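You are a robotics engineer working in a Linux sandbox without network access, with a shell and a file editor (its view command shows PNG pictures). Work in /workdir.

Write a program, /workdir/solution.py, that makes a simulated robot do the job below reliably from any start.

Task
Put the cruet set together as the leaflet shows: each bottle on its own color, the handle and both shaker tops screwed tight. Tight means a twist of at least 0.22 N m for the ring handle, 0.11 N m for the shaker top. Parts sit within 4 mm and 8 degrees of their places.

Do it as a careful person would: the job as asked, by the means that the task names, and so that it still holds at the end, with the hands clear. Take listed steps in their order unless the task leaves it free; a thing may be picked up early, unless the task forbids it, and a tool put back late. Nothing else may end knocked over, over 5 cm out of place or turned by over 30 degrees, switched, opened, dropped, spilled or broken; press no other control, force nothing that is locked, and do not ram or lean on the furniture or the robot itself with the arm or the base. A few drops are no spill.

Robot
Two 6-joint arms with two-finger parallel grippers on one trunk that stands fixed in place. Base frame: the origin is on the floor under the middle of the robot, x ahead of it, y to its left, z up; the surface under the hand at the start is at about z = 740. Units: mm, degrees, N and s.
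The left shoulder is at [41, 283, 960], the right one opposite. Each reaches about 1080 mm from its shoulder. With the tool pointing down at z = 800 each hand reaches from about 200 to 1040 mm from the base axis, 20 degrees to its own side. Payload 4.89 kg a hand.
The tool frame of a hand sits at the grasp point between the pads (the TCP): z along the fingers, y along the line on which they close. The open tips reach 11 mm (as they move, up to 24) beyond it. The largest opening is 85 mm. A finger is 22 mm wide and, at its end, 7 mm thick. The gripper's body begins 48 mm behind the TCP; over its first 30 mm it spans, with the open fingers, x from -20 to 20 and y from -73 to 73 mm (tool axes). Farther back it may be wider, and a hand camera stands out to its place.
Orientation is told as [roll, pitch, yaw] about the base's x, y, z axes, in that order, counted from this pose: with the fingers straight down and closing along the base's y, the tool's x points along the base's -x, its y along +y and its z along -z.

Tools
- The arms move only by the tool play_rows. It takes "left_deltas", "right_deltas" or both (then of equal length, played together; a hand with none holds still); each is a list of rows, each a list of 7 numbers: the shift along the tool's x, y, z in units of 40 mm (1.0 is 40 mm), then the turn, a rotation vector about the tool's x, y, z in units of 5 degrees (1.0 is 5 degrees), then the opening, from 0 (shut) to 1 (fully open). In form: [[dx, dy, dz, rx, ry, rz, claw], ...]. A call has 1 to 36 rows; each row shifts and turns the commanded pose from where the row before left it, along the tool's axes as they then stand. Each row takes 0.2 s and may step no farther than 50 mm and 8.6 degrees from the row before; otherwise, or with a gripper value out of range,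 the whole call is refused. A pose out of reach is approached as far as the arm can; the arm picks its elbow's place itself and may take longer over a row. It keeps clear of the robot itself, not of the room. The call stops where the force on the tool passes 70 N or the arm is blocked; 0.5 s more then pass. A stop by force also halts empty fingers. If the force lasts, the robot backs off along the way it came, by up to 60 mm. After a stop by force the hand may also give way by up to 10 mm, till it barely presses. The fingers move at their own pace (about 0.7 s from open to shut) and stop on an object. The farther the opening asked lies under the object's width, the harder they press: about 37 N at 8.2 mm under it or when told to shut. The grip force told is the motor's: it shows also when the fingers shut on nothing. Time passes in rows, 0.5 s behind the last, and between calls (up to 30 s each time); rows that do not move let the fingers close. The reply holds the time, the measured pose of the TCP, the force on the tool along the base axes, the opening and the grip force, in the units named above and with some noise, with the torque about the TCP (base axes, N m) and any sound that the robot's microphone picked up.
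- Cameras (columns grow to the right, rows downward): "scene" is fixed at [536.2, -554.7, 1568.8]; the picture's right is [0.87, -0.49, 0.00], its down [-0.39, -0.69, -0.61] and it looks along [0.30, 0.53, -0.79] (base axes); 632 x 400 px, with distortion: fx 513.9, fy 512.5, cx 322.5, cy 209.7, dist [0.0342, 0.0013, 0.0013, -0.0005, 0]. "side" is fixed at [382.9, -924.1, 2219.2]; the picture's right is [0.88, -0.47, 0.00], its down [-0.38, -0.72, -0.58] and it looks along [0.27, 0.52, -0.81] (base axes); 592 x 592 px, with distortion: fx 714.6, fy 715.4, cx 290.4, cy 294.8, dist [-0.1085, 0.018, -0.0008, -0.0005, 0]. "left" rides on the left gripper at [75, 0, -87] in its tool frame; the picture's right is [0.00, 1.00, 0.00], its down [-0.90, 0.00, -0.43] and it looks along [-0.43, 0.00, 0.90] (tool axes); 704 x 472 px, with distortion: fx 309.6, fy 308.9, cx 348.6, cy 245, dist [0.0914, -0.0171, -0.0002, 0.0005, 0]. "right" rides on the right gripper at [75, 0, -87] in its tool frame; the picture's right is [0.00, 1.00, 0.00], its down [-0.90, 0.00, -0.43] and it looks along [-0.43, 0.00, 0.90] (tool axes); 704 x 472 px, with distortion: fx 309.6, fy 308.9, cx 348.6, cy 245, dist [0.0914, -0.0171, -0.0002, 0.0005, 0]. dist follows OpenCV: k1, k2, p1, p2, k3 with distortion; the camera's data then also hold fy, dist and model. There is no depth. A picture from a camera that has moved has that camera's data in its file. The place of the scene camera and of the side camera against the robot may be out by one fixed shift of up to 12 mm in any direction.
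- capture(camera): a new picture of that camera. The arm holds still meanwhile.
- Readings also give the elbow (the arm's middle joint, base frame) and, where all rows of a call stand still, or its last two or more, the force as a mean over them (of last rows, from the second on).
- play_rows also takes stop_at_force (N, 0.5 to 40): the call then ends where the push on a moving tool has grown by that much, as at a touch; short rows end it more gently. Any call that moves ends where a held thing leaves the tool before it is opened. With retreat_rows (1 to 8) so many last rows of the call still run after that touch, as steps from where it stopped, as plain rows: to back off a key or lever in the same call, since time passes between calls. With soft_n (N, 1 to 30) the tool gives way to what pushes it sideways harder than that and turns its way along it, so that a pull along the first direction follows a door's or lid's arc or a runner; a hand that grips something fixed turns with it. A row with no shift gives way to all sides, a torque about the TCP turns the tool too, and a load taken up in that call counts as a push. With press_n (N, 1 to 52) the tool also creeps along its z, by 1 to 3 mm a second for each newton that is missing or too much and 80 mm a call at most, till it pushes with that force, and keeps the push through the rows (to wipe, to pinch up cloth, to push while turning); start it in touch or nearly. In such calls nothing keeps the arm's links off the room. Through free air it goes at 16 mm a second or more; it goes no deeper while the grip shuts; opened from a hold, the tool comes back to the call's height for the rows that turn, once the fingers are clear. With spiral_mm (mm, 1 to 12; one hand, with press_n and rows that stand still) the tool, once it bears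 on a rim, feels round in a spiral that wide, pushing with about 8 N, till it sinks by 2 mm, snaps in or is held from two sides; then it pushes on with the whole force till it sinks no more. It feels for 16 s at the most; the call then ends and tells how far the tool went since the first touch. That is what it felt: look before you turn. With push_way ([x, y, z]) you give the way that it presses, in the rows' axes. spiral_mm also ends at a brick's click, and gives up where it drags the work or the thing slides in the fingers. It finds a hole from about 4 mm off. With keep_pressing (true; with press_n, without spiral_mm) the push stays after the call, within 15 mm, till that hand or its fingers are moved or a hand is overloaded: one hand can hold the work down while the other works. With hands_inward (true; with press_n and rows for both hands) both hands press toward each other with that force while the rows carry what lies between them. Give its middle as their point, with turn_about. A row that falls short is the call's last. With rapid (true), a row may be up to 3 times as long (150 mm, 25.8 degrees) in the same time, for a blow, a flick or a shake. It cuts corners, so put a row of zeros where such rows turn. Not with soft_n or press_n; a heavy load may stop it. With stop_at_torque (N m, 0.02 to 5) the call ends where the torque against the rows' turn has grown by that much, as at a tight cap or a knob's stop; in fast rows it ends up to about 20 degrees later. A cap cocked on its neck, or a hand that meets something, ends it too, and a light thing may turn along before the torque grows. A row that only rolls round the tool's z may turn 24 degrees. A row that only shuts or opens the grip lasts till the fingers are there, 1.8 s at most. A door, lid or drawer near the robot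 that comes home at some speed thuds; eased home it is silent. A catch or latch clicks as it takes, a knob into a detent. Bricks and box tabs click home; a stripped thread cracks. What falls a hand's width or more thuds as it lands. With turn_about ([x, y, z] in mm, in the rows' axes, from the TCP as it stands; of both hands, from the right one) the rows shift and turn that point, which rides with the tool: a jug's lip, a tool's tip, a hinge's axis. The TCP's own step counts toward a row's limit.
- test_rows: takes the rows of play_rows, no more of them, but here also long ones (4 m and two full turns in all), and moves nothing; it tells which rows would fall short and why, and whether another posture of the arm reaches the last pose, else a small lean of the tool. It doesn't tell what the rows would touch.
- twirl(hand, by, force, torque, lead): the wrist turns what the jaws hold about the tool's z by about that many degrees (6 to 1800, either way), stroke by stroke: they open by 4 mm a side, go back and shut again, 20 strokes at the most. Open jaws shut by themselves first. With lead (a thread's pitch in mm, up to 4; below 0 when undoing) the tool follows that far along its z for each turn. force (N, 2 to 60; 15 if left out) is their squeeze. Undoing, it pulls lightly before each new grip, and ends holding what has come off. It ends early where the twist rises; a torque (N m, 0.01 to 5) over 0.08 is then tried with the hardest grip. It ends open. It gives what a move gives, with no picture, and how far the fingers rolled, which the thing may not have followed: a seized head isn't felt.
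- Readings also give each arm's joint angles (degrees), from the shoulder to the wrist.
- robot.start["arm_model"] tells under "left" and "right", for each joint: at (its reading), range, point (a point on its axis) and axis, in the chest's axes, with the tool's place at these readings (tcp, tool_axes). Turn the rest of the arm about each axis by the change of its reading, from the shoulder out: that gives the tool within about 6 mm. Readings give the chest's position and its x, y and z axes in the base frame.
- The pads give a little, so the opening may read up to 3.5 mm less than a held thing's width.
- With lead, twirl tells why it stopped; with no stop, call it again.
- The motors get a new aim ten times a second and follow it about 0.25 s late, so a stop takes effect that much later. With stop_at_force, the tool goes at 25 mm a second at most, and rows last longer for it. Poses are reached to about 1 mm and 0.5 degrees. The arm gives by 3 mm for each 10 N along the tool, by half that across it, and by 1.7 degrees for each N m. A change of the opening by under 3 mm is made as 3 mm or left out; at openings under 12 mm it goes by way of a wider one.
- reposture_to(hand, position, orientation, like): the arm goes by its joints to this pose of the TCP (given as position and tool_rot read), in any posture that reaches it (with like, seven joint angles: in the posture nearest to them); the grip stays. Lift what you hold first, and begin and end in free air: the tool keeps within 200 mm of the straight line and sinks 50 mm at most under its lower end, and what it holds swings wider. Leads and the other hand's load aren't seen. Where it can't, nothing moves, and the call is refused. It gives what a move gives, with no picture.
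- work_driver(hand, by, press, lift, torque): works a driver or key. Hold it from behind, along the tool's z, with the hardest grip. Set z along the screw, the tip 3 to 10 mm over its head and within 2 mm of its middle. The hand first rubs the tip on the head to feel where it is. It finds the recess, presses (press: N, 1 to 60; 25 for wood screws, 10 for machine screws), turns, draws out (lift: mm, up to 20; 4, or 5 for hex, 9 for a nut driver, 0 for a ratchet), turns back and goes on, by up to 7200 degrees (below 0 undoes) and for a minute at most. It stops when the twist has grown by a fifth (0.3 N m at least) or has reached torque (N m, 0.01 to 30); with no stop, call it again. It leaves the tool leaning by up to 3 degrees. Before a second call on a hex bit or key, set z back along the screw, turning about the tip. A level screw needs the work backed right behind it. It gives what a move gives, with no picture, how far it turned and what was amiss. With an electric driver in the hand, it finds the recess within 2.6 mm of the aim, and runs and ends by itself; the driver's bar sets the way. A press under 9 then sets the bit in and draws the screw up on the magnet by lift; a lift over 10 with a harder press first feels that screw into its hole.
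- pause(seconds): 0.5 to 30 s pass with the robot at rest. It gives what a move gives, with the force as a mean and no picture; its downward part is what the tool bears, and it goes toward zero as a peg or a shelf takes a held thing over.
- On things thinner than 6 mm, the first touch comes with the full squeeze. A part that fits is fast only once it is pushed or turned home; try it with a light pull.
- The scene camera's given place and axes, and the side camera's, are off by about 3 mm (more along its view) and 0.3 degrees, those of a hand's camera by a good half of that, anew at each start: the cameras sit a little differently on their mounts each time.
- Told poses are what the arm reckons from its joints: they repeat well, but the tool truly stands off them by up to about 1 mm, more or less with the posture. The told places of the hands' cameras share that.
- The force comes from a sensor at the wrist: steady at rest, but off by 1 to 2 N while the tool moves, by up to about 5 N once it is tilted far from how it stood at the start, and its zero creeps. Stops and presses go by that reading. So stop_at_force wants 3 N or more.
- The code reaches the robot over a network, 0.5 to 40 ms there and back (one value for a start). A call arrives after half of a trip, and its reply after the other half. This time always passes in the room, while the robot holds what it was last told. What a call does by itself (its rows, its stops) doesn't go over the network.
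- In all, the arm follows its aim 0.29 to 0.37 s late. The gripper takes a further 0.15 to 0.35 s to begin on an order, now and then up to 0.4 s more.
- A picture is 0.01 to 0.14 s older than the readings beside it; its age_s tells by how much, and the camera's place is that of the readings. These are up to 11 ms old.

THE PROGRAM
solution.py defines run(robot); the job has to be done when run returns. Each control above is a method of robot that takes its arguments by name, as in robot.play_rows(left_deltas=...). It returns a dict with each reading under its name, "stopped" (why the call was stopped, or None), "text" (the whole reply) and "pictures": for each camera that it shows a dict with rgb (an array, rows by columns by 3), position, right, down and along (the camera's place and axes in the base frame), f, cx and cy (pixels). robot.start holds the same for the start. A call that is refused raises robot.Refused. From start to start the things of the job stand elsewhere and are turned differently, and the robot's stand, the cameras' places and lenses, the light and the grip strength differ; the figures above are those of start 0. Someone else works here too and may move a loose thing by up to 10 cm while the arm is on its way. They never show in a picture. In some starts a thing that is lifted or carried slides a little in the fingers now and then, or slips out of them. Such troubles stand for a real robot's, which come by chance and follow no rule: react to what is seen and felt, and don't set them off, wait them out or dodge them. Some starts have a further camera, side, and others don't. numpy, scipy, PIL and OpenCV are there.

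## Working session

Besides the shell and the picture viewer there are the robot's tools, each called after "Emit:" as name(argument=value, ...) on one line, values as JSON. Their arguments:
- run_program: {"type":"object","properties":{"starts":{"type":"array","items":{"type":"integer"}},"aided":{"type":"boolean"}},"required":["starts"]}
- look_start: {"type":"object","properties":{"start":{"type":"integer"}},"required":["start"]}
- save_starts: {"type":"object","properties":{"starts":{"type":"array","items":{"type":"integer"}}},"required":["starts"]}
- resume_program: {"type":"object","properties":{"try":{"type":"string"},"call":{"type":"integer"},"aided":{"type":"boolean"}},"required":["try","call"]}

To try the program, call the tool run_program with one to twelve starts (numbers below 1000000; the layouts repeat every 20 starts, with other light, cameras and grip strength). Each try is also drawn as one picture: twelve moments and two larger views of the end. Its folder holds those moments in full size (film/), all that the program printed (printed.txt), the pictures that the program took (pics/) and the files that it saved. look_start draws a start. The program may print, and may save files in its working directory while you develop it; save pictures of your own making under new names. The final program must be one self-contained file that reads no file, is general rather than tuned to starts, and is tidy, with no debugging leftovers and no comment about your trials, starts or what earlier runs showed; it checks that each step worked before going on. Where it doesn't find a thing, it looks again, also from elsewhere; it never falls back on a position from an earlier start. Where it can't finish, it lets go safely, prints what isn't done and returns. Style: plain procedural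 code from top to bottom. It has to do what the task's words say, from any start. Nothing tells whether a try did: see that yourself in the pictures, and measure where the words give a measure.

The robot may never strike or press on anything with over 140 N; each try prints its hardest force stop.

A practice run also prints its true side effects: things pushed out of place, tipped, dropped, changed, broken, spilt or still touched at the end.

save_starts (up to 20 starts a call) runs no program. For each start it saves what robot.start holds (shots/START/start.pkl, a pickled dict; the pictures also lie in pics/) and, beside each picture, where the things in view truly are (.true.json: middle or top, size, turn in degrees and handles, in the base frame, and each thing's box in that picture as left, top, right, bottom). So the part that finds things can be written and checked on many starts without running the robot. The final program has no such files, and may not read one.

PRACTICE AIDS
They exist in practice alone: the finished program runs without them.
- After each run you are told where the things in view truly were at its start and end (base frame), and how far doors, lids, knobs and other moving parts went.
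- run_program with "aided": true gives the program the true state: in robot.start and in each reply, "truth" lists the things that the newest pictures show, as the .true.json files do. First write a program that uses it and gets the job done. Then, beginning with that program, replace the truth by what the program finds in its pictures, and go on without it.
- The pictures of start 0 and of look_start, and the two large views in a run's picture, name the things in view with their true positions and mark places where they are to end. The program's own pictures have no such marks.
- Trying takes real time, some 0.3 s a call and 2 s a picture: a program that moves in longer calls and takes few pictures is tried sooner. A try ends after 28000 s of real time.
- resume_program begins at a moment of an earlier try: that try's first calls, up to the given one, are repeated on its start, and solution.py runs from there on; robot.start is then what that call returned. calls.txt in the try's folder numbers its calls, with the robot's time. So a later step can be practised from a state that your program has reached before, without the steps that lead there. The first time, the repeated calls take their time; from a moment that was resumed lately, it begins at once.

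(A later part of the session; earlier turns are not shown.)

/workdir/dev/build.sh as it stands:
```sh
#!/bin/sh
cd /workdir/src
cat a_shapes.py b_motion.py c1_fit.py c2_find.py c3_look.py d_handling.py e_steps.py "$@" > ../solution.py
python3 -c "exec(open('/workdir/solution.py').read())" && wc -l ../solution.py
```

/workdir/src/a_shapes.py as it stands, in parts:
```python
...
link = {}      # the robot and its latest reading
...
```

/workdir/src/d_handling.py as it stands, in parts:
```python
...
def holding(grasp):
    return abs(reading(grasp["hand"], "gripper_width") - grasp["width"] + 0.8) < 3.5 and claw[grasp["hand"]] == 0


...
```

Emit:
run_program(starts=[112,113,114,115,116,117,118,119,120,121,122,123])

```text
start 112: the program ran to its end; ended at 972 s after 614 calls; force stops 0; side effects: none; picture: runs/027_start112/film.png
truly, at the start (base frame, mm): cruet stand base middle [782.0, 73.0, 782.0], turned 105.0 degrees; bottle frame middle [847.0, 282.0, 750.0], turned -86.0 degrees; oil cruet middle [861.0, -96.0, 790.0], turned -99.0 degrees; cruet stopper middle [678.0, 538.0, 760.0], turned 43.0 degrees; vinegar cruet middle [974.0, 130.0, 790.0], turned 53.0 degrees; cruet stopper middle [735.0, 479.0, 760.0], turned 12.0 degrees; salt shaker middle [696.0, -230.0, 779.0], turned -30.0 degrees; pepper shaker middle [982.0, -29.0, 779.0], turned 80.0 degrees; ring handle middle [673.0, 243.0, 749.0], turned 91.0 degrees; shaker top middle [865.0, -168.0, 751.0], turned -124.0 degrees; shaker top middle [683.0, -54.0, 751.0], turned 133.0 degrees; stopper holder middle [820.0, 450.0, 751.0], turned -90.0 degrees
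truly, at the end (base frame, mm): cruet stand base middle [629.0, 91.0, 782.0], turned 75.0 degrees; bottle frame middle [629.0, 91.0, 800.0], turned -105.0 degrees; oil cruet middle [588.0, 67.0, 802.0], turned -15.0 degrees; cruet stopper middle [605.0, 133.0, 858.0], turned -30.0 degrees; vinegar cruet middle [605.0, 133.0, 802.0], turned 75.0 degrees; cruet stopper middle [589.0, 67.0, 859.0], turned -3.0 degrees; salt shaker middle [653.0, 50.0, 791.0], turned -18.0 degrees; pepper shaker middle [670.0, 115.0, 791.0], turned -18.0 degrees; ring handle middle [629.0, 91.0, 853.0], turned -28.0 degrees; shaker top middle [670.0, 115.0, 829.0], turned -114.0 degrees; shaker top middle [653.0, 50.0, 829.0], turned -142.0 degrees
The cruet set is together.

start 113: the program ran to its end; ended at 3432 s after 2662 calls; force stops 0; side effects: none; picture: runs/027_start113/film.png
truly, at the start (base frame, mm): cruet stand base middle [709.0, 22.0, 782.0], turned -163.0 degrees; bottle frame middle [727.0, 242.0, 750.0], turned 130.0 degrees; oil cruet middle [569.0, -213.0, 790.0], turned 84.0 degrees; cruet stopper middle [865.0, 328.0, 760.0], turned 31.0 degrees; vinegar cruet middle [864.0, -20.0, 790.0], turned -19.0 degrees; cruet stopper middle [960.0, 270.0, 760.0], turned 172.0 degrees; salt shaker middle [844.0, 75.0, 779.0], turned -39.0 degrees; pepper shaker middle [869.0, -260.0, 779.0], turned 24.0 degrees; ring handle middle [920.0, 171.0, 749.0], turned 107.0 degrees; shaker top middle [929.0, 73.0, 751.0], turned 134.0 degrees; shaker top middle [636.0, -129.0, 751.0], turned 178.0 degrees
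truly, at the end (base frame, mm): cruet stand base middle [649.0, 31.0, 782.0], turned 150.0 degrees; bottle frame middle [649.0, 31.0, 800.0], turned 63.0 degrees; oil cruet middle [569.0, -213.0, 790.0], turned 84.0 degrees; cruet stopper middle [865.0, 328.0, 760.0], turned 31.0 degrees; vinegar cruet middle [864.0, -20.0, 790.0], turned -19.0 degrees; cruet stopper middle [960.0, 270.0, 760.0], turned 172.0 degrees; salt shaker middle [844.0, 75.0, 779.0], turned -39.0 degrees; pepper shaker middle [720.0, -149.0, 779.0], turned 151.0 degrees; ring handle middle [649.0, 31.0, 853.0], turned 137.0 degrees; shaker top middle [929.0, 73.0, 751.0], turned 134.0 degrees; shaker top middle [636.0, -129.0, 751.0], turned 178.0 degrees
Not done: the pepper shaker on blue
Not done: the salt shaker on white
Not done: the vinegar cruet on red
Not done: the oil cruet on green
Not done: the salt shaker's top screwed tight
Not done: the pepper shaker's top screwed tight
Not done: the stopper in the oil cruet
Not done: the stopper in the vinegar cruet

start 114: the program ran to its end; ended at 945 s after 579 calls; force stops 0; side effects: none; picture: runs/027_start114/film.png
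truly, at the start (base frame, mm): cruet stand base middle [849.0, 65.0, 782.0], turned -174.0 degrees; bottle frame middle [628.0, 220.0, 750.0], turned -73.0 degrees; oil cruet middle [958.0, -273.0, 790.0], turned 38.0 degrees; cruet stopper middle [758.0, 517.0, 760.0], turned 49.0 degrees; vinegar cruet middle [879.0, -282.0, 790.0], turned 86.0 degrees; cruet stopper middle [815.0, 333.0, 760.0], turned 60.0 degrees; salt shaker middle [808.0, -118.0, 779.0], turned 29.0 degrees; pepper shaker middle [601.0, 57.0, 779.0], turned 78.0 degrees; ring handle middle [848.0, 244.0, 749.0], turned -93.0 degrees; shaker top middle [744.0, -190.0, 751.0], turned -65.0 degrees; shaker top middle [961.0, -61.0, 751.0], turned -41.0 degrees; stopper holder middle [820.0, 450.0, 751.0], turned -90.0 degrees
truly, at the end (base frame, mm): cruet stand base middle [578.0, -141.0, 782.0], turned 150.0 degrees; bottle frame middle [579.0, -141.0, 800.0], turned -120.0 degrees; oil cruet middle [591.0, -187.0, 802.0], turned -120.0 degrees; cruet stopper middle [531.0, -154.0, 858.0], turned 23.0 degrees; vinegar cruet middle [531.0, -154.0, 802.0], turned 150.0 degrees; cruet stopper middle [591.0, -188.0, 858.0], turned -8.0 degrees; salt shaker middle [625.0, -129.0, 791.0], turned 60.0 degrees; pepper shaker middle [566.0, -94.0, 791.0], turned -32.0 degrees; ring handle middle [578.0, -141.0, 853.0], turned -43.0 degrees; shaker top middle [625.0, -129.0, 829.0], turned -66.0 degrees; shaker top middle [566.0, -94.0, 829.0], turned 48.0 degrees
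The cruet set is together.

start 115: the program ran to its end; ended at 1079 s after 667 calls; force stops 0; side effects: none; picture: runs/027_start115/film.png
truly, at the start (base frame, mm): cruet stand base middle [882.0, 59.0, 782.0], turned 168.0 degrees; bottle frame middle [625.0, 258.0, 750.0], turned 96.0 degrees; oil cruet middle [796.0, -229.0, 790.0], turned -70.0 degrees; cruet stopper middle [941.0, 409.0, 760.0], turned 115.0 degrees; vinegar cruet middle [902.0, -90.0, 790.0], turned 153.0 degrees; cruet stopper middle [845.0, 360.0, 760.0], turned 15.0 degrees; salt shaker middle [860.0, -267.0, 779.0], turned -93.0 degrees; pepper shaker middle [739.0, -47.0, 779.0], turned 65.0 degrees; ring handle middle [863.0, 254.0, 749.0], turned 33.0 degrees; shaker top middle [588.0, -147.0, 751.0], turned 82.0 degrees; shaker top middle [930.0, -179.0, 751.0], turned 49.0 degrees
truly, at the end (base frame, mm): cruet stand base middle [567.0, 49.0, 782.0], turned 150.0 degrees; bottle frame middle [568.0, 48.0, 800.0], turned 60.0 degrees; oil cruet middle [579.0, 2.0, 802.0], turned -120.0 degrees; cruet stopper middle [580.0, 2.0, 858.0], turned -62.0 degrees; vinegar cruet middle [520.0, 36.0, 802.0], turned -120.0 degrees; cruet stopper middle [520.0, 36.0, 858.0], turned -2.0 degrees; salt shaker middle [614.0, 61.0, 791.0], turned -34.0 degrees; pepper shaker middle [555.0, 95.0, 791.0], turned 147.0 degrees; ring handle middle [567.0, 49.0, 853.0], turned -46.0 degrees; shaker top middle [614.0, 61.0, 829.0], turned 92.0 degrees; shaker top middle [555.0, 95.0, 829.0], turned 137.0 degrees
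The cruet set is together.

start 116: the program ran to its end; ended at 1028 s after 610 calls; force stops 0; side effects: none; picture: runs/027_start116/film.png
truly, at the start (base frame, mm): cruet stand base middle [658.0, 22.0, 782.0], turned -78.0 degrees; bottle frame middle [785.0, 210.0, 750.0], turned -107.0 degrees; oil cruet middle [876.0, 80.0, 790.0], turned 113.0 degrees; cruet stopper middle [972.0, 87.0, 760.0], turned 123.0 degrees; vinegar cruet middle [959.0, -10.0, 790.0], turned -2.0 degrees; cruet stopper middle [934.0, 275.0, 760.0], turned -130.0 degrees; salt shaker middle [788.0, 35.0, 779.0], turned -48.0 degrees; pepper shaker middle [972.0, -413.0, 779.0], turned 54.0 degrees; ring handle middle [905.0, -108.0, 749.0], turned 163.0 degrees; shaker top middle [893.0, -215.0, 751.0], turned -59.0 degrees; shaker top middle [640.0, -146.0, 751.0], turned -65.0 degrees; stopper holder middle [820.0, 350.0, 751.0], turned -90.0 degrees
truly, at the end (base frame, mm): cruet stand base middle [591.0, 2.0, 782.0], turned -120.0 degrees; bottle frame middle [591.0, 2.0, 800.0], turned -120.0 degrees; oil cruet middle [637.0, 13.0, 802.0], turned 149.0 degrees; cruet stopper middle [604.0, -45.0, 858.0], turned 92.0 degrees; vinegar cruet middle [604.0, -44.0, 802.0], turned 60.0 degrees; cruet stopper middle [638.0, 12.0, 858.0], turned -128.0 degrees; salt shaker middle [578.0, 49.0, 791.0], turned 56.0 degrees; pepper shaker middle [544.0, -10.0, 791.0], turned 146.0 degrees; ring handle middle [591.0, 2.0, 853.0], turned 148.0 degrees; shaker top middle [544.0, -10.0, 829.0], turned -34.0 degrees; shaker top middle [578.0, 49.0, 829.0], turned -114.0 degrees
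The cruet set is together.

start 117: the program ran to its end; ended at 526 s after 314 calls; force stops 0; side effects: none; picture: runs/027_start117/film.png
truly, at the start (base frame, mm): cruet stand base middle [833.0, 105.0, 782.0], turned -90.0 degrees; bottle frame middle [719.0, 291.0, 750.0], turned 68.0 degrees; oil cruet middle [724.0, -228.0, 790.0], turned -31.0 degrees; cruet stopper middle [918.0, 416.0, 760.0], turned 166.0 degrees; vinegar cruet middle [670.0, 77.0, 790.0], turned -34.0 degrees; cruet stopper middle [795.0, 541.0, 760.0], turned 158.0 degrees; salt shaker middle [806.0, -51.0, 779.0], turned -103.0 degrees; pepper shaker middle [936.0, -43.0, 779.0], turned -126.0 degrees; ring handle middle [895.0, 307.0, 749.0], turned 142.0 degrees; shaker top middle [823.0, -204.0, 751.0], turned 54.0 degrees; shaker top middle [664.0, -34.0, 751.0], turned -156.0 degrees; stopper holder middle [820.0, 450.0, 751.0], turned -90.0 degrees
truly, at the end (base frame, mm): cruet stand base middle [571.0, -160.0, 782.0], turned -135.0 degrees; bottle frame middle [571.0, -160.0, 801.0], turned 48.0 degrees; oil cruet middle [724.0, -228.0, 790.0], turned -31.0 degrees; cruet stopper middle [918.0, 416.0, 760.0], turned 166.0 degrees; vinegar cruet middle [670.0, 77.0, 790.0], turned -34.0 degrees; cruet stopper middle [795.0, 541.0, 760.0], turned 158.0 degrees; salt shaker middle [806.0, -51.0, 779.0], turned -103.0 degrees; pepper shaker middle [936.0, -43.0, 779.0], turned -126.0 degrees; ring handle middle [470.0, -162.0, 754.0], turned 158.0 degrees; shaker top middle [823.0, -204.0, 751.0], turned 54.0 degrees; shaker top middle [664.0, -34.0, 751.0], turned -156.0 degrees
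Not done: the ring handle screwed tight
Not done: the pepper shaker on blue
Not done: the salt shaker on white
Not done: the vinegar cruet on red
Not done: the oil cruet on green
Not done: the salt shaker's top screwed tight
Not done: the pepper shaker's top screwed tight
Not done: the stopper in the oil cruet
Not done: the stopper in the vinegar cruet

start 118: the program ran to its end; ended at 1063 s after 646 calls; force stops 0; side effects: none; picture: runs/027_start118/film.png
truly, at the start (base frame, mm): cruet stand base middle [828.0, 216.0, 782.0], turned 20.0 degrees; bottle frame middle [614.0, 340.0, 750.0], turned 15.0 degrees; oil cruet middle [943.0, 71.0, 790.0], turned 33.0 degrees; cruet stopper middle [959.0, 288.0, 760.0], turned 27.0 degrees; vinegar cruet middle [725.0, -119.0, 790.0], turned -31.0 degrees; cruet stopper middle [673.0, 78.0, 760.0], turned 73.0 degrees; salt shaker middle [829.0, -194.0, 779.0], turned 153.0 degrees; pepper shaker middle [979.0, -101.0, 779.0], turned -13.0 degrees; ring handle middle [937.0, 407.0, 749.0], turned -80.0 degrees; shaker top middle [806.0, -113.0, 751.0], turned 57.0 degrees; shaker top middle [759.0, 29.0, 751.0], turned 65.0 degrees; stopper holder middle [820.0, 450.0, 751.0], turned -90.0 degrees
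truly, at the end (base frame, mm): cruet stand base middle [569.0, -30.0, 782.0], turned -30.0 degrees; bottle frame middle [570.0, -30.0, 800.0], turned -30.0 degrees; oil cruet middle [557.0, 17.0, 802.0], turned 60.0 degrees; cruet stopper middle [558.0, 16.0, 858.0], turned -38.0 degrees; vinegar cruet middle [616.0, -17.0, 802.0], turned -30.0 degrees; cruet stopper middle [617.0, -17.0, 858.0], turned 70.0 degrees; salt shaker middle [523.0, -42.0, 791.0], turned -124.0 degrees; pepper shaker middle [582.0, -76.0, 791.0], turned 56.0 degrees; ring handle middle [569.0, -30.0, 853.0], turned -46.0 degrees; shaker top middle [582.0, -76.0, 829.0], turned 128.0 degrees; shaker top middle [523.0, -42.0, 829.0], turned 91.0 degrees
The cruet set is together.

start 119: the program ran to its end; ended at 1008 s after 641 calls; force stops 0; side effects: none; picture: runs/027_start119/film.png
truly, at the start (base frame, mm): cruet stand base middle [876.0, 57.0, 782.0], turned -82.0 degrees; bottle frame middle [623.0, 216.0, 750.0], turned 2.0 degrees; oil cruet middle [749.0, -201.0, 790.0], turned 12.0 degrees; cruet stopper middle [878.0, 395.0, 760.0], turned -164.0 degrees; vinegar cruet middle [684.0, 5.0, 790.0], turned -62.0 degrees; cruet stopper middle [949.0, 474.0, 760.0], turned 111.0 degrees; salt shaker middle [700.0, -265.0, 779.0], turned -18.0 degrees; pepper shaker middle [808.0, -311.0, 779.0], turned 131.0 degrees; ring handle middle [900.0, 207.0, 749.0], turned -156.0 degrees; shaker top middle [989.0, -371.0, 751.0], turned -96.0 degrees; shaker top middle [895.0, -130.0, 751.0], turned 167.0 degrees; stopper holder middle [820.0, 350.0, 751.0], turned -90.0 degrees
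truly, at the end (base frame, mm): cruet stand base middle [573.0, -142.0, 782.0], turned -135.0 degrees; bottle frame middle [573.0, -142.0, 800.0], turned 44.0 degrees; oil cruet middle [620.0, -142.0, 802.0], turned 44.0 degrees; cruet stopper middle [572.0, -190.0, 858.0], turned 44.0 degrees; vinegar cruet middle [572.0, -190.0, 802.0], turned -45.0 degrees; cruet stopper middle [620.0, -143.0, 859.0], turned 89.0 degrees; salt shaker middle [573.0, -94.0, 791.0], turned -49.0 degrees; pepper shaker middle [525.0, -141.0, 791.0], turned 131.0 degrees; ring handle middle [573.0, -142.0, 853.0], turned -34.0 degrees; shaker top middle [573.0, -94.0, 829.0], turned -25.0 degrees; shaker top middle [525.0, -141.0, 829.0], turned 165.0 degrees
The cruet set is together.

start 120: the program ran to its end; ended at 928 s after 544 calls; force stops 0; side effects: none; picture: runs/027_start120/film.png
truly, at the start (base frame, mm): cruet stand base middle [868.0, 26.0, 782.0], turned 155.0 degrees; bottle frame middle [779.0, 239.0, 750.0], turned -106.0 degrees; oil cruet middle [801.0, -121.0, 790.0], turned -145.0 degrees; cruet stopper middle [863.0, 486.0, 760.0], turned 53.0 degrees; vinegar cruet middle [927.0, -230.0, 790.0], turned 51.0 degrees; cruet stopper middle [693.0, 439.0, 760.0], turned 51.0 degrees; salt shaker middle [689.0, -225.0, 779.0], turned 149.0 degrees; pepper shaker middle [803.0, -344.0, 779.0], turned 147.0 degrees; ring handle middle [1026.0, -2.0, 749.0], turned 107.0 degrees; shaker top middle [874.0, -124.0, 751.0], turned 136.0 degrees; shaker top middle [733.0, 38.0, 751.0], turned 60.0 degrees; stopper holder middle [870.0, 400.0, 751.0], turned -90.0 degrees
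truly, at the end (base frame, mm): cruet stand base middle [602.0, -40.0, 782.0], turned 150.0 degrees; bottle frame middle [602.0, -41.0, 800.0], turned -120.0 degrees; oil cruet middle [613.0, -87.0, 802.0], turned 149.0 degrees; cruet stopper middle [614.0, -88.0, 859.0], turned -21.0 degrees; vinegar cruet middle [554.0, -53.0, 802.0], turned 60.0 degrees; cruet stopper middle [555.0, -54.0, 858.0], turned 18.0 degrees; salt shaker middle [648.0, -28.0, 791.0], turned 146.0 degrees; pepper shaker middle [589.0, 6.0, 791.0], turned 147.0 degrees; ring handle middle [602.0, -40.0, 853.0], turned 29.0 degrees; shaker top middle [589.0, 6.0, 829.0], turned -136.0 degrees; shaker top middle [648.0, -28.0, 829.0], turned 40.0 degrees
The cruet set is together.

start 121: the program ran to its end; ended at 916 s after 531 calls; force stops 0; side effects: none; picture: runs/027_start121/film.png
truly, at the start (base frame, mm): cruet stand base middle [834.0, -131.0, 782.0], turned -87.0 degrees; bottle frame middle [778.0, 58.0, 750.0], turned 0.0 degrees; oil cruet middle [949.0, -74.0, 790.0], turned -117.0 degrees; cruet stopper middle [592.0, 171.0, 760.0], turned 122.0 degrees; vinegar cruet middle [770.0, -304.0, 790.0], turned 31.0 degrees; cruet stopper middle [882.0, 120.0, 760.0], turned -32.0 degrees; salt shaker middle [686.0, -246.0, 779.0], turned 144.0 degrees; pepper shaker middle [664.0, -63.0, 779.0], turned 18.0 degrees; ring handle middle [651.0, 255.0, 749.0], turned 25.0 degrees; shaker top middle [897.0, -581.0, 751.0], turned -113.0 degrees; shaker top middle [908.0, -263.0, 751.0], turned 126.0 degrees; stopper holder middle [820.0, 250.0, 751.0], turned -90.0 degrees
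truly, at the end (base frame, mm): cruet stand base middle [570.0, -172.0, 782.0], turned -75.0 degrees; bottle frame middle [571.0, -172.0, 800.0], turned 15.0 degrees; oil cruet middle [595.0, -130.0, 802.0], turned 105.0 degrees; cruet stopper middle [611.0, -196.0, 858.0], turned 94.0 degrees; vinegar cruet middle [611.0, -196.0, 802.0], turned 14.0 degrees; cruet stopper middle [595.0, -130.0, 858.0], turned 1.0 degrees; salt shaker middle [529.0, -147.0, 791.0], turned 101.0 degrees; pepper shaker middle [546.0, -214.0, 791.0], turned 15.0 degrees; ring handle middle [570.0, -172.0, 853.0], turned 133.0 degrees; shaker top middle [546.0, -214.0, 829.0], turned -54.0 degrees; shaker top middle [529.0, -147.0, 829.0], turned 107.0 degrees
The cruet set is together.

start 122: the program ran to its end; ended at 1182 s after 680 calls; force stops 0; side effects: none; picture: runs/027_start122/film.png
truly, at the start (base frame, mm): cruet stand base middle [663.0, 71.0, 782.0], turned -17.0 degrees; bottle frame middle [828.0, 269.0, 750.0], turned -5.0 degrees; oil cruet middle [832.0, -242.0, 790.0], turned 111.0 degrees; cruet stopper middle [929.0, 532.0, 760.0], turned 4.0 degrees; vinegar cruet middle [631.0, -192.0, 790.0], turned 108.0 degrees; cruet stopper middle [856.0, 100.0, 760.0], turned -140.0 degrees; salt shaker middle [938.0, 201.0, 779.0], turned -176.0 degrees; pepper shaker middle [873.0, -55.0, 779.0], turned -116.0 degrees; ring handle middle [612.0, 460.0, 749.0], turned 2.0 degrees; shaker top middle [884.0, 21.0, 751.0], turned -9.0 degrees; shaker top middle [955.0, -165.0, 751.0], turned 156.0 degrees
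truly, at the end (base frame, mm): cruet stand base middle [663.0, 71.0, 782.0], turned -17.0 degrees; bottle frame middle [663.0, 71.0, 800.0], turned -17.0 degrees; oil cruet middle [640.0, 112.0, 802.0], turned 73.0 degrees; cruet stopper middle [706.0, 94.0, 858.0], turned -16.0 degrees; vinegar cruet middle [706.0, 94.0, 802.0], turned 73.0 degrees; cruet stopper middle [640.0, 112.0, 858.0], turned -173.0 degrees; salt shaker middle [621.0, 48.0, 791.0], turned -111.0 degrees; pepper shaker middle [686.0, 28.0, 791.0], turned -21.0 degrees; ring handle middle [663.0, 71.0, 853.0], turned -31.0 degrees; shaker top middle [686.0, 28.0, 829.0], turned -61.0 degrees; shaker top middle [621.0, 48.0, 829.0], turned 90.0 degrees
The cruet set is together.

start 123: the program ran to its end; ended at 1006 s after 607 calls; force stops 0; side effects: none; picture: runs/027_start123/film.png
truly, at the start (base frame, mm): cruet stand base middle [773.0, 67.0, 782.0], turned 29.0 degrees; bottle frame middle [648.0, 327.0, 750.0], turned 13.0 degrees; oil cruet middle [950.0, 311.0, 790.0], turned -178.0 degrees; cruet stopper middle [961.0, 361.0, 760.0], turned -149.0 degrees; vinegar cruet middle [934.0, -273.0, 790.0], turned 109.0 degrees; cruet stopper middle [934.0, 237.0, 760.0], turned 107.0 degrees; salt shaker middle [949.0, 36.0, 779.0], turned -101.0 degrees; pepper shaker middle [947.0, 116.0, 779.0], turned 165.0 degrees; ring handle middle [951.0, 565.0, 749.0], turned 157.0 degrees; shaker top middle [851.0, -91.0, 751.0], turned -153.0 degrees; shaker top middle [621.0, -119.0, 751.0], turned -111.0 degrees; stopper holder middle [820.0, 500.0, 751.0], turned -90.0 degrees
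truly, at the end (base frame, mm): cruet stand base middle [690.0, 22.0, 782.0], turned 75.0 degrees; bottle frame middle [691.0, 22.0, 800.0], turned -15.0 degrees; oil cruet middle [649.0, -3.0, 802.0], turned -105.0 degrees; cruet stopper middle [650.0, -4.0, 858.0], turned -150.0 degrees; vinegar cruet middle [666.0, 63.0, 802.0], turned 166.0 degrees; cruet stopper middle [667.0, 62.0, 858.0], turned 63.0 degrees; salt shaker middle [714.0, -20.0, 791.0], turned -19.0 degrees; pepper shaker middle [732.0, 46.0, 791.0], turned 72.0 degrees; ring handle middle [690.0, 22.0, 853.0], turned 151.0 degrees; shaker top middle [714.0, -20.0, 829.0], turned -67.0 degrees; shaker top middle [732.0, 46.0, 829.0], turned -100.0 degrees
The cruet set is together.
```

View /workdir/runs/027_start113/film.png

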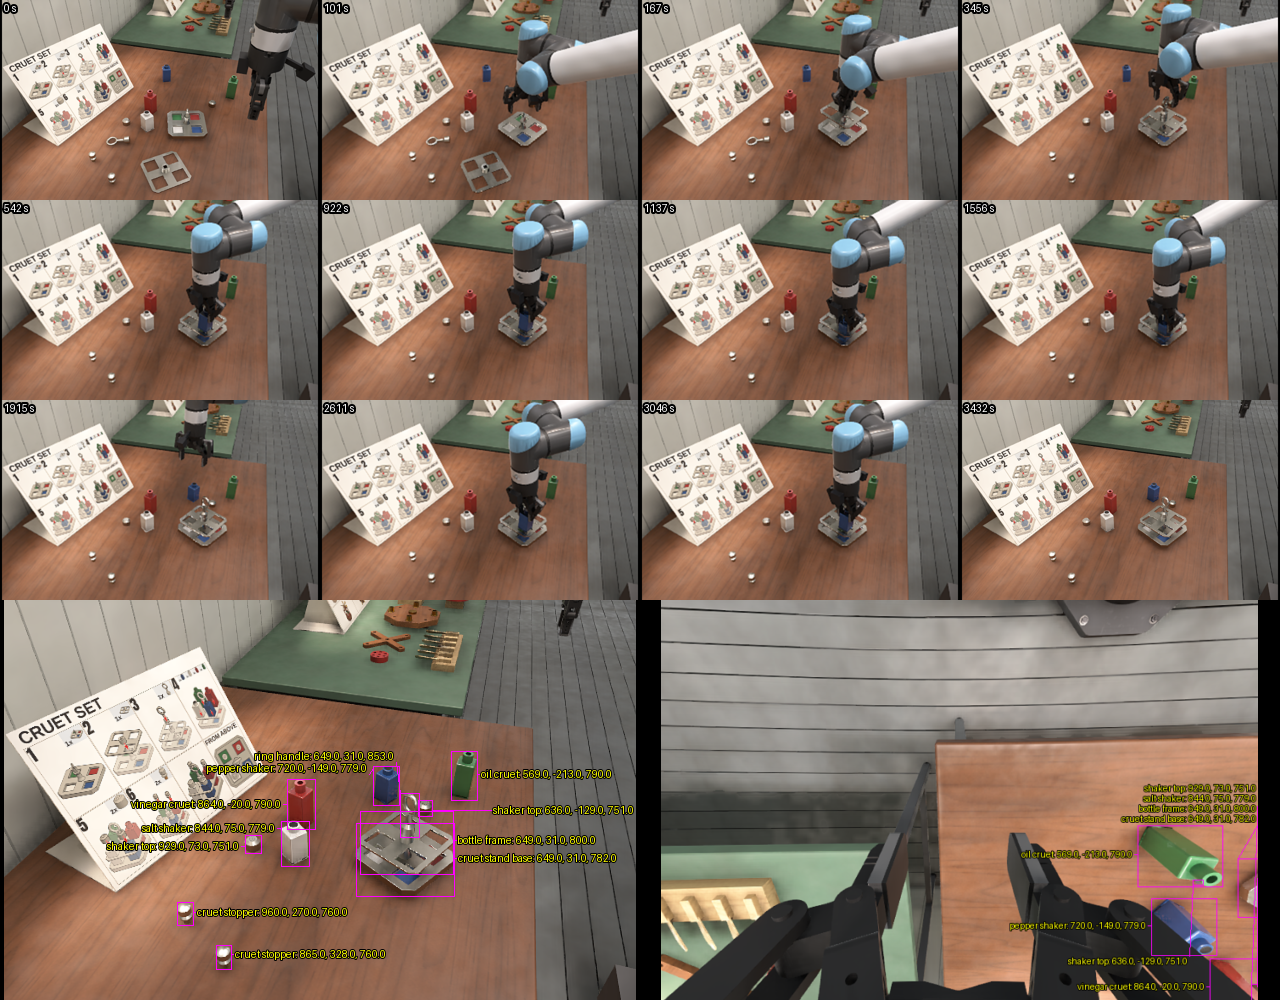

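View /workdir/runs/027_start117/film.png

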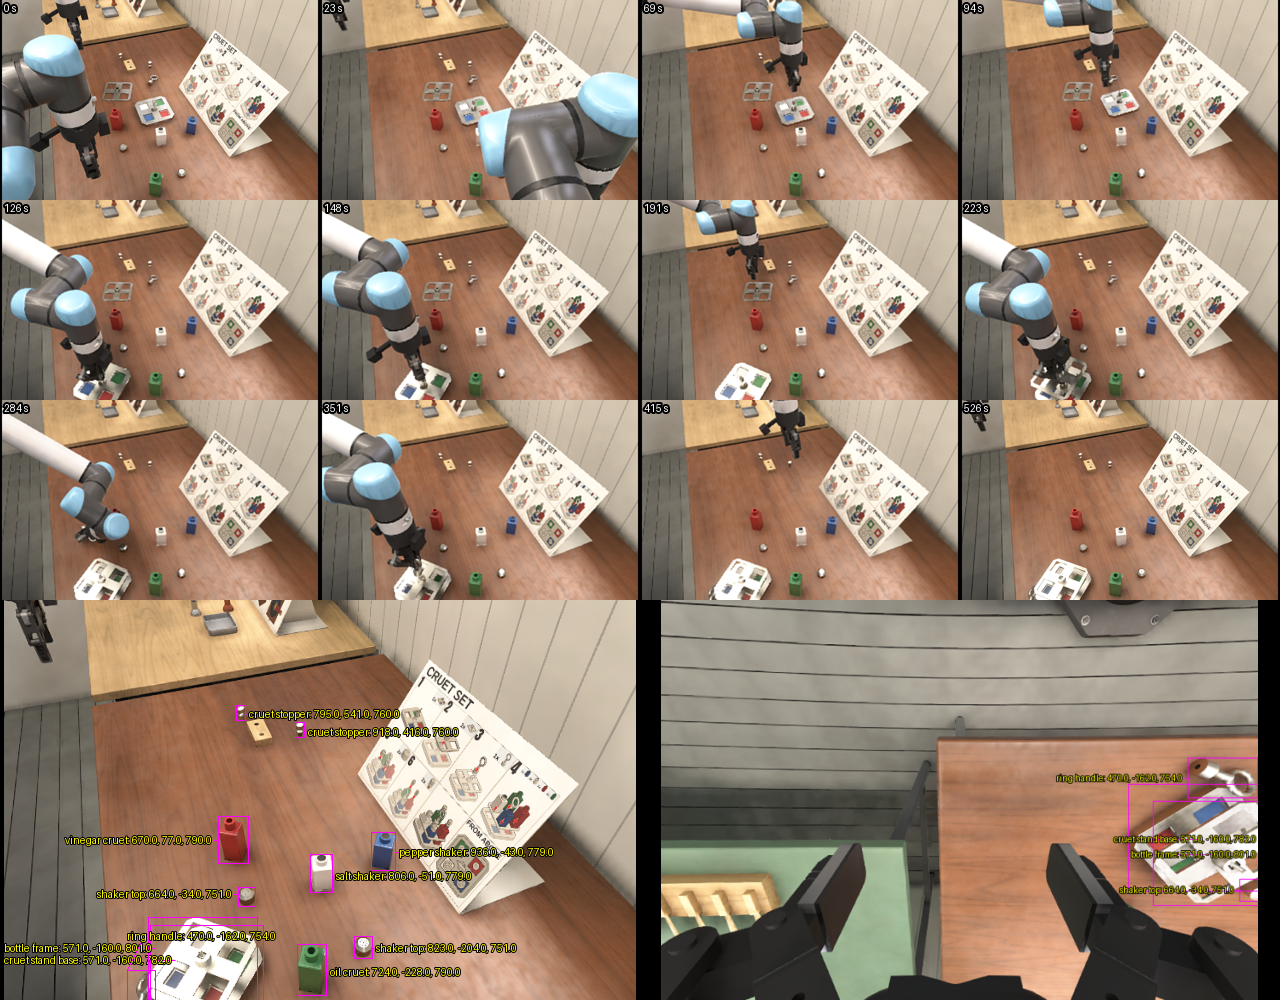

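```bash
cd /workdir; ls runs/027_start117 runs/027_start117/pics | head -80; tail -n +150 runs/027_start117/calls.txt | cut -c1-170 | head -30
```

```text
runs/027_start117:
calls.txt
film
film.png
pics
printed.txt
solution.py

runs/027_start117/pics:
000_left.json
000_left.png
000_right.json
000_right.png
000_scene.json
000_scene.png
000_side.json
000_side.png
005_left.json
005_left.png
008_left.json
008_left.png
012_left.json
012_left.png
015_left.json
015_left.png
020_right.json
020_right.png
024_right.json
024_right.png
027_right.json
027_right.png
031_right.json
031_right.png
037_left.json
037_left.png
055_left.json
055_left.png
059_left.json
059_left.png
062_left.json
062_left.png
066_left.json
066_left.png
083_left.json
083_left.png
095_left.json
095_left.png
098_left.json
098_left.png
102_left.json
102_left.png
105_left.json
105_left.png
110_right.json
110_right.png
114_right.json
114_right.png
117_right.json
117_right.png
121_right.json
121_right.png
126_left.json
126_left.png
140_left.json
140_left.png
150_left.json
150_left.png
160_left.json
160_left.png
164_left.json
164_left.png
179_left.json
179_left.png
190_left.json
190_left.png
203_left.json
203_left.png
214_left.json
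214_left.png
229_left.json
150 262.5 s play_rows
151 263.4 s play_rows
152 263.4 s capture
153 264.3 s play_rows
154 265.1 s play_rows
155 266.0 s play_rows
156 266.8 s play_rows
157 268.6 s play_rows
158 269.8 s play_rows
159 271.5 s play_rows
160 274.8 s play_rows
161 275.7 s play_rows
162 275.7 s capture
163 277.0 s play_rows
164 277.8 s play_rows
165 280.7 s play_rows
166 281.6 s play_rows
167 282.4 s play_rows
168 283.2 s play_rows
169 284.1 s play_rows
170 286.0 s play_rows
171 287.3 s play_rows
172 292.4 s play_rows
173 293.2 s play_rows
174 293.2 s capture
175 294.1 s play_rows
176 295.0 s play_rows
177 295.9 s play_rows
178 296.8 s play_rows
179 298.5 s play_rows
```

```bash
cd /workdir; cat dev/mont.py; ls runs/027_start117/pics/*.png | sed 's/.*\///' | tr '\n' ' '; echo; grep -n capture runs/027_start117/calls.txt | awk '{print $1,$2}' | tr '\n' ';'; echo; sed -n 195,235p runs/027_start117/calls.txt | tr '\n' ';'; echo;  ls runs/027_start113/pics/*.png | sed 's/.*\///' | head -60 | tr '\n' ' '; cat runs/027_start117/pics/214_left.json
```

```text
import sys,cv2,numpy as np
def mont(ims,cols,out,scale=1.0):
    ims=[cv2.resize(i,None,fx=scale,fy=scale,interpolation=cv2.INTER_AREA if scale<1 else cv2.INTER_CUBIC) if scale!=1 else i for i in ims]
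    h=max(i.shape[0] for i in ims);w=max(i.shape[1] for i in ims)
    rows=(len(ims)+cols-1)//cols
    M=np.zeros((rows*h,cols*w,3),np.uint8)
    for k,i in enumerate(ims):
        if i.ndim==2: i=cv2.cvtColor(i,cv2.COLOR_GRAY2BGR)
        M[k//cols*h:k//cols*h+i.shape[0],k%cols*w:k%cols*w+i.shape[1]]=i
    cv2.imwrite(out,M)
if __name__=='__main__':
    mont([cv2.imread(f) for f in sys.argv[4:]],int(sys.argv[2]),sys.argv[1],float(sys.argv[3]))
000_left.png 000_right.png 000_scene.png 000_side.png 005_left.png 008_left.png 012_left.png 015_left.png 020_right.png 024_right.png 027_right.png 031_right.png 037_left.png 055_left.png 059_left.png 062_left.png 066_left.png 083_left.png 095_left.png 098_left.png 102_left.png 105_left.png 110_right.png 114_right.png 117_right.png 121_right.png 126_left.png 140_left.png 150_left.png 160_left.png 164_left.png 179_left.png 190_left.png 203_left.png 214_left.png 229_left.png 238_left.png 248_left.png 281_left.png 284_left.png 289_right.png 293_right.png 296_right.png 300_left.png 303_left.png 307_left.png 310_left.png 314_right.png 317_right.png 320_right.png 323_right.png 328_left.png 331_left.png 334_left.png 337_left.png 341_right.png 344_right.png 348_right.png 351_right.png 
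4:4 5.2;7:7 8.4;10:10 11.7;13:13 14.8;17:17 20.4;20:20 23.8;23:23 27.1;26:26 30.3;30:30 68.9;45:45 88.6;48:48 93.5;51:51 98.5;54:54 105.4;68:68 125.5;78:78 140.1;81:81 144.5;84:84 148.9;87:87 153.4;91:91 166.1;94:94 170.6;97:97 175.0;100:100 179.4;104:104 191.8;117:117 210.6;126:126 219.4;135:135 229.9;138:138 243.0;152:152 263.4;162:162 275.7;174:174 293.2;184:184 306.1;198:198 323.3;207:207 330.9;216:216 338.8;247:247 371.2;250:250 375.8;255:255 389.2;258:258 394.1;261:261 399.1;265:265 409.5;268:268 412.6;271:271 416.1;274:274 419.2;278:278 424.8;281:281 428.0;284:284 431.3;287:287 434.4;291:291 466.4;294:294 470.1;297:297 473.4;300:300 476.2;304:304 483.0;307:307 486.5;310:310 489.8;313:313 492.6;
195 318.9 s play_rows;196 322.4 s play_rows;197 323.3 s play_rows;198 323.3 s capture;199 324.5 s play_rows;200 325.4 s play_rows;201 326.2 s play_rows;202 327.1 s play_rows;203 328.1 s play_rows;204 329.0 s play_rows;205 330.0 s play_rows;206 330.9 s play_rows;207 330.9 s capture;208 332.2 s play_rows;209 333.0 s play_rows;210 333.9 s play_rows;211 334.8 s play_rows;212 336.1 s play_rows;213 336.9 s play_rows;214 338.0 s play_rows;215 338.8 s play_rows;216 338.8 s capture;217 340.1 s play_rows;218 341.0 s play_rows;219 341.8 s play_rows;220 342.7 s play_rows;221 344.2 s play_rows;222 345.3 s play_rows;223 346.1 s play_rows;224 347.7 s play_rows;225 348.7 s play_rows;226 349.6 s play_rows;227 350.4 s play_rows;228 351.3 s play_rows;229 352.1 s play_rows;230 353.7 s play_rows;231 354.8 s play_rows;232 355.6 s play_rows;233 356.5 s play_rows;234 357.3 s play_rows;235 358.2 s play_rows;
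000_left.png 000_right.png 000_scene.png 000_side.png 005_left.png 008_left.png 012_left.png 015_left.png 020_right.png 024_right.png 027_right.png 031_right.png 037_left.png 051_left.png 063_left.png 067_left.png 070_left.png 074_left.png 079_right.png 083_right.png 086_right.png 090_right.png 095_left.png 1017_right.png 1056_right.png 111_left.png 1133_right.png 1144_right.png 1147_right.png 1150_right.png 1153_right.png 1167_right.png 1176_right.png 1195_right.png 121_left.png 1234_right.png 125_left.png 1311_right.png 1321_right.png 1324_right.png 1327_right.png 1330_right.png 1345_right.png 1354_right.png 1375_right.png 140_left.png 1414_right.png 1491_right.png 149_left.png 1502_right.png 1505_right.png 1508_right.png 1511_right.png 1525_right.png 1534_right.png 1554_right.png 1594_right.png 162_left.png 1668_right.png 1679_right.png {"position": [540.4, 185.6, 987.0], "right": [1.0, 0.0005, -0.0003], "down": [0.0006, -0.9009, 0.434], "along": [-0.0001, -0.434, -0.9009], "f": 309.6, "cx": 348.6, "cy": 245.0, "fy": 308.9, "dist": [0.0914, -0.0171, -0.0002, 0.0005, 0], "model": "radial", "age_s": 0.015}
```

```bash
cd /workdir/runs/027_start117/pics; python3 ../../../dev/mont.py /workdir/m1.png 3 0.75 150_left.png 160_left.png 203_left.png 229_left.png 238_left.png 248_left.png 281_left.png 284_left.png 293_right.png; sed -n 235,256p ../calls.txt | tr '\n' ';'
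```

```text
235 358.2 s play_rows;236 359.7 s play_rows;237 361.4 s play_rows;238 362.2 s play_rows;239 363.1 s play_rows;240 363.9 s play_rows;241 364.8 s play_rows;242 366.4 s play_rows;243 367.5 s play_rows;244 368.7 s play_rows;245 370.4 s play_rows;246 371.2 s play_rows;247 371.2 s capture;248 374.9 s play_rows;249 375.8 s play_rows;250 375.8 s capture;251 379.4 s play_rows;252 383.7 s play_rows;253 388.4 s play_rows;254 389.2 s play_rows;255 389.2 s capture;256 393.3 s play_rows;
```

View /workdir/m1.png

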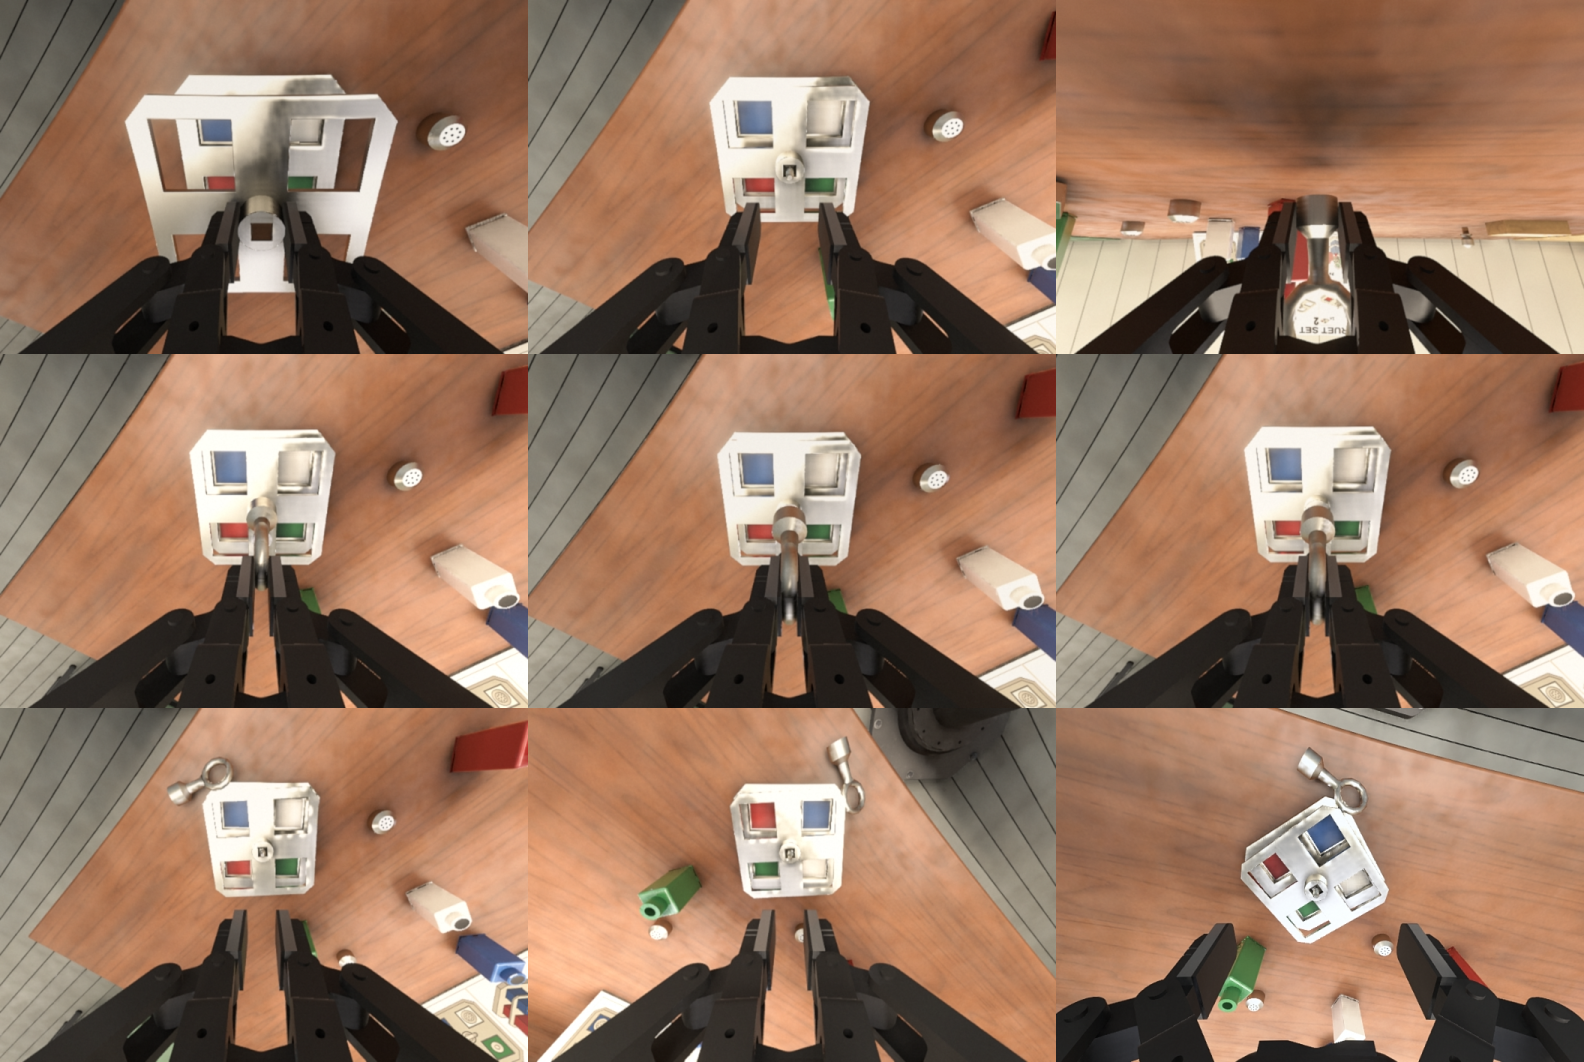

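```bash
cd /workdir; cat src/x_short.py; cat > src/x_abort.py <<'EOF'


# dev only: end the try at the first insertion that fails outright
_ins2=insert
def insert(g,on):
    r=_ins2(g,on)
    if not r and holding(g): raise link['robot'].Refused('dev abort')
    return r
EOF
dev/build.sh x_dev.py x_abort.py
```

```text
def run(robot):
    link.update(robot=robot, reading=robot.start, hand="left")
    for hand in HANDS:
        aim[hand], claw[hand] = measured(hand), 85.0
    park('right')
    def raw(rows):
        r=robot.play_rows(left_deltas=rows); print(r['left_position'],r['stopped'],[l[:150] for l in r['text'].split('\n') if 'short' in l])
    raw([[-1,0,0,0,0,0,1]]*14)
    raw([[1,0,0,0,0,0,1]]*1)
    raw([[1,0,0,0,0,0,1]]*2)
    raw([[1,0,0,0,0,0,1]]*4)
1547 ../solution.py
```

Emit:
run_program(starts=[113,117], aided=true)

```text
start 113: the program ran to its end; ended at 1307 s after 839 calls; force stops 0; side effects: none; picture: runs/028_start113/film.png
truly, at the start (base frame, mm): cruet stand base middle [709.0, 22.0, 782.0], turned -163.0 degrees; bottle frame middle [727.0, 242.0, 750.0], turned 130.0 degrees; oil cruet middle [569.0, -213.0, 790.0], turned 84.0 degrees; cruet stopper middle [865.0, 328.0, 760.0], turned 31.0 degrees; vinegar cruet middle [864.0, -20.0, 790.0], turned -19.0 degrees; cruet stopper middle [960.0, 270.0, 760.0], turned 172.0 degrees; salt shaker middle [844.0, 75.0, 779.0], turned -39.0 degrees; pepper shaker middle [869.0, -260.0, 779.0], turned 24.0 degrees; ring handle middle [920.0, 171.0, 749.0], turned 107.0 degrees; shaker top middle [929.0, 73.0, 751.0], turned 134.0 degrees; shaker top middle [636.0, -129.0, 751.0], turned 178.0 degrees
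truly, at the end (base frame, mm): cruet stand base middle [649.0, 31.0, 782.0], turned 150.0 degrees; bottle frame middle [649.0, 31.0, 800.0], turned 62.0 degrees; oil cruet middle [662.0, -15.0, 802.0], turned 62.0 degrees; cruet stopper middle [663.0, -15.0, 858.0], turned -60.0 degrees; vinegar cruet middle [602.0, 18.0, 802.0], turned 62.0 degrees; cruet stopper middle [603.0, 17.0, 858.0], turned 170.0 degrees; salt shaker middle [695.0, 45.0, 791.0], turned 150.0 degrees; pepper shaker middle [635.0, 77.0, 791.0], turned 59.0 degrees; ring handle middle [649.0, 31.0, 853.0], turned 136.0 degrees; shaker top middle [695.0, 45.0, 829.0], turned 180.0 degrees; shaker top middle [635.0, 77.0, 829.0], turned 133.0 degrees
The cruet set is together.

start 117: the program ran to its end; ended at 1052 s after 650 calls; force stops 0; side effects: none; picture: runs/028_start117/film.png
truly, at the start (base frame, mm): cruet stand base middle [833.0, 105.0, 782.0], turned -90.0 degrees; bottle frame middle [719.0, 291.0, 750.0], turned 68.0 degrees; oil cruet middle [724.0, -228.0, 790.0], turned -31.0 degrees; cruet stopper middle [918.0, 416.0, 760.0], turned 166.0 degrees; vinegar cruet middle [670.0, 77.0, 790.0], turned -34.0 degrees; cruet stopper middle [795.0, 541.0, 760.0], turned 158.0 degrees; salt shaker middle [806.0, -51.0, 779.0], turned -103.0 degrees; pepper shaker middle [936.0, -43.0, 779.0], turned -126.0 degrees; ring handle middle [895.0, 307.0, 749.0], turned 142.0 degrees; shaker top middle [823.0, -204.0, 751.0], turned 54.0 degrees; shaker top middle [664.0, -34.0, 751.0], turned -156.0 degrees; stopper holder middle [820.0, 450.0, 751.0], turned -90.0 degrees
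truly, at the end (base frame, mm): cruet stand base middle [571.0, -161.0, 782.0], turned -135.0 degrees; bottle frame middle [571.0, -161.0, 800.0], turned 45.0 degrees; oil cruet middle [619.0, -162.0, 802.0], turned 45.0 degrees; cruet stopper middle [570.0, -209.0, 858.0], turned 89.0 degrees; vinegar cruet middle [570.0, -208.0, 802.0], turned 45.0 degrees; cruet stopper middle [620.0, -162.0, 858.0], turned 113.0 degrees; salt shaker middle [570.0, -113.0, 791.0], turned -135.0 degrees; pepper shaker middle [523.0, -161.0, 791.0], turned -139.0 degrees; ring handle middle [571.0, -161.0, 853.0], turned 120.0 degrees; shaker top middle [523.0, -161.0, 829.0], turned 65.0 degrees; shaker top middle [570.0, -113.0, 829.0], turned -96.0 degrees
The cruet set is together.
```

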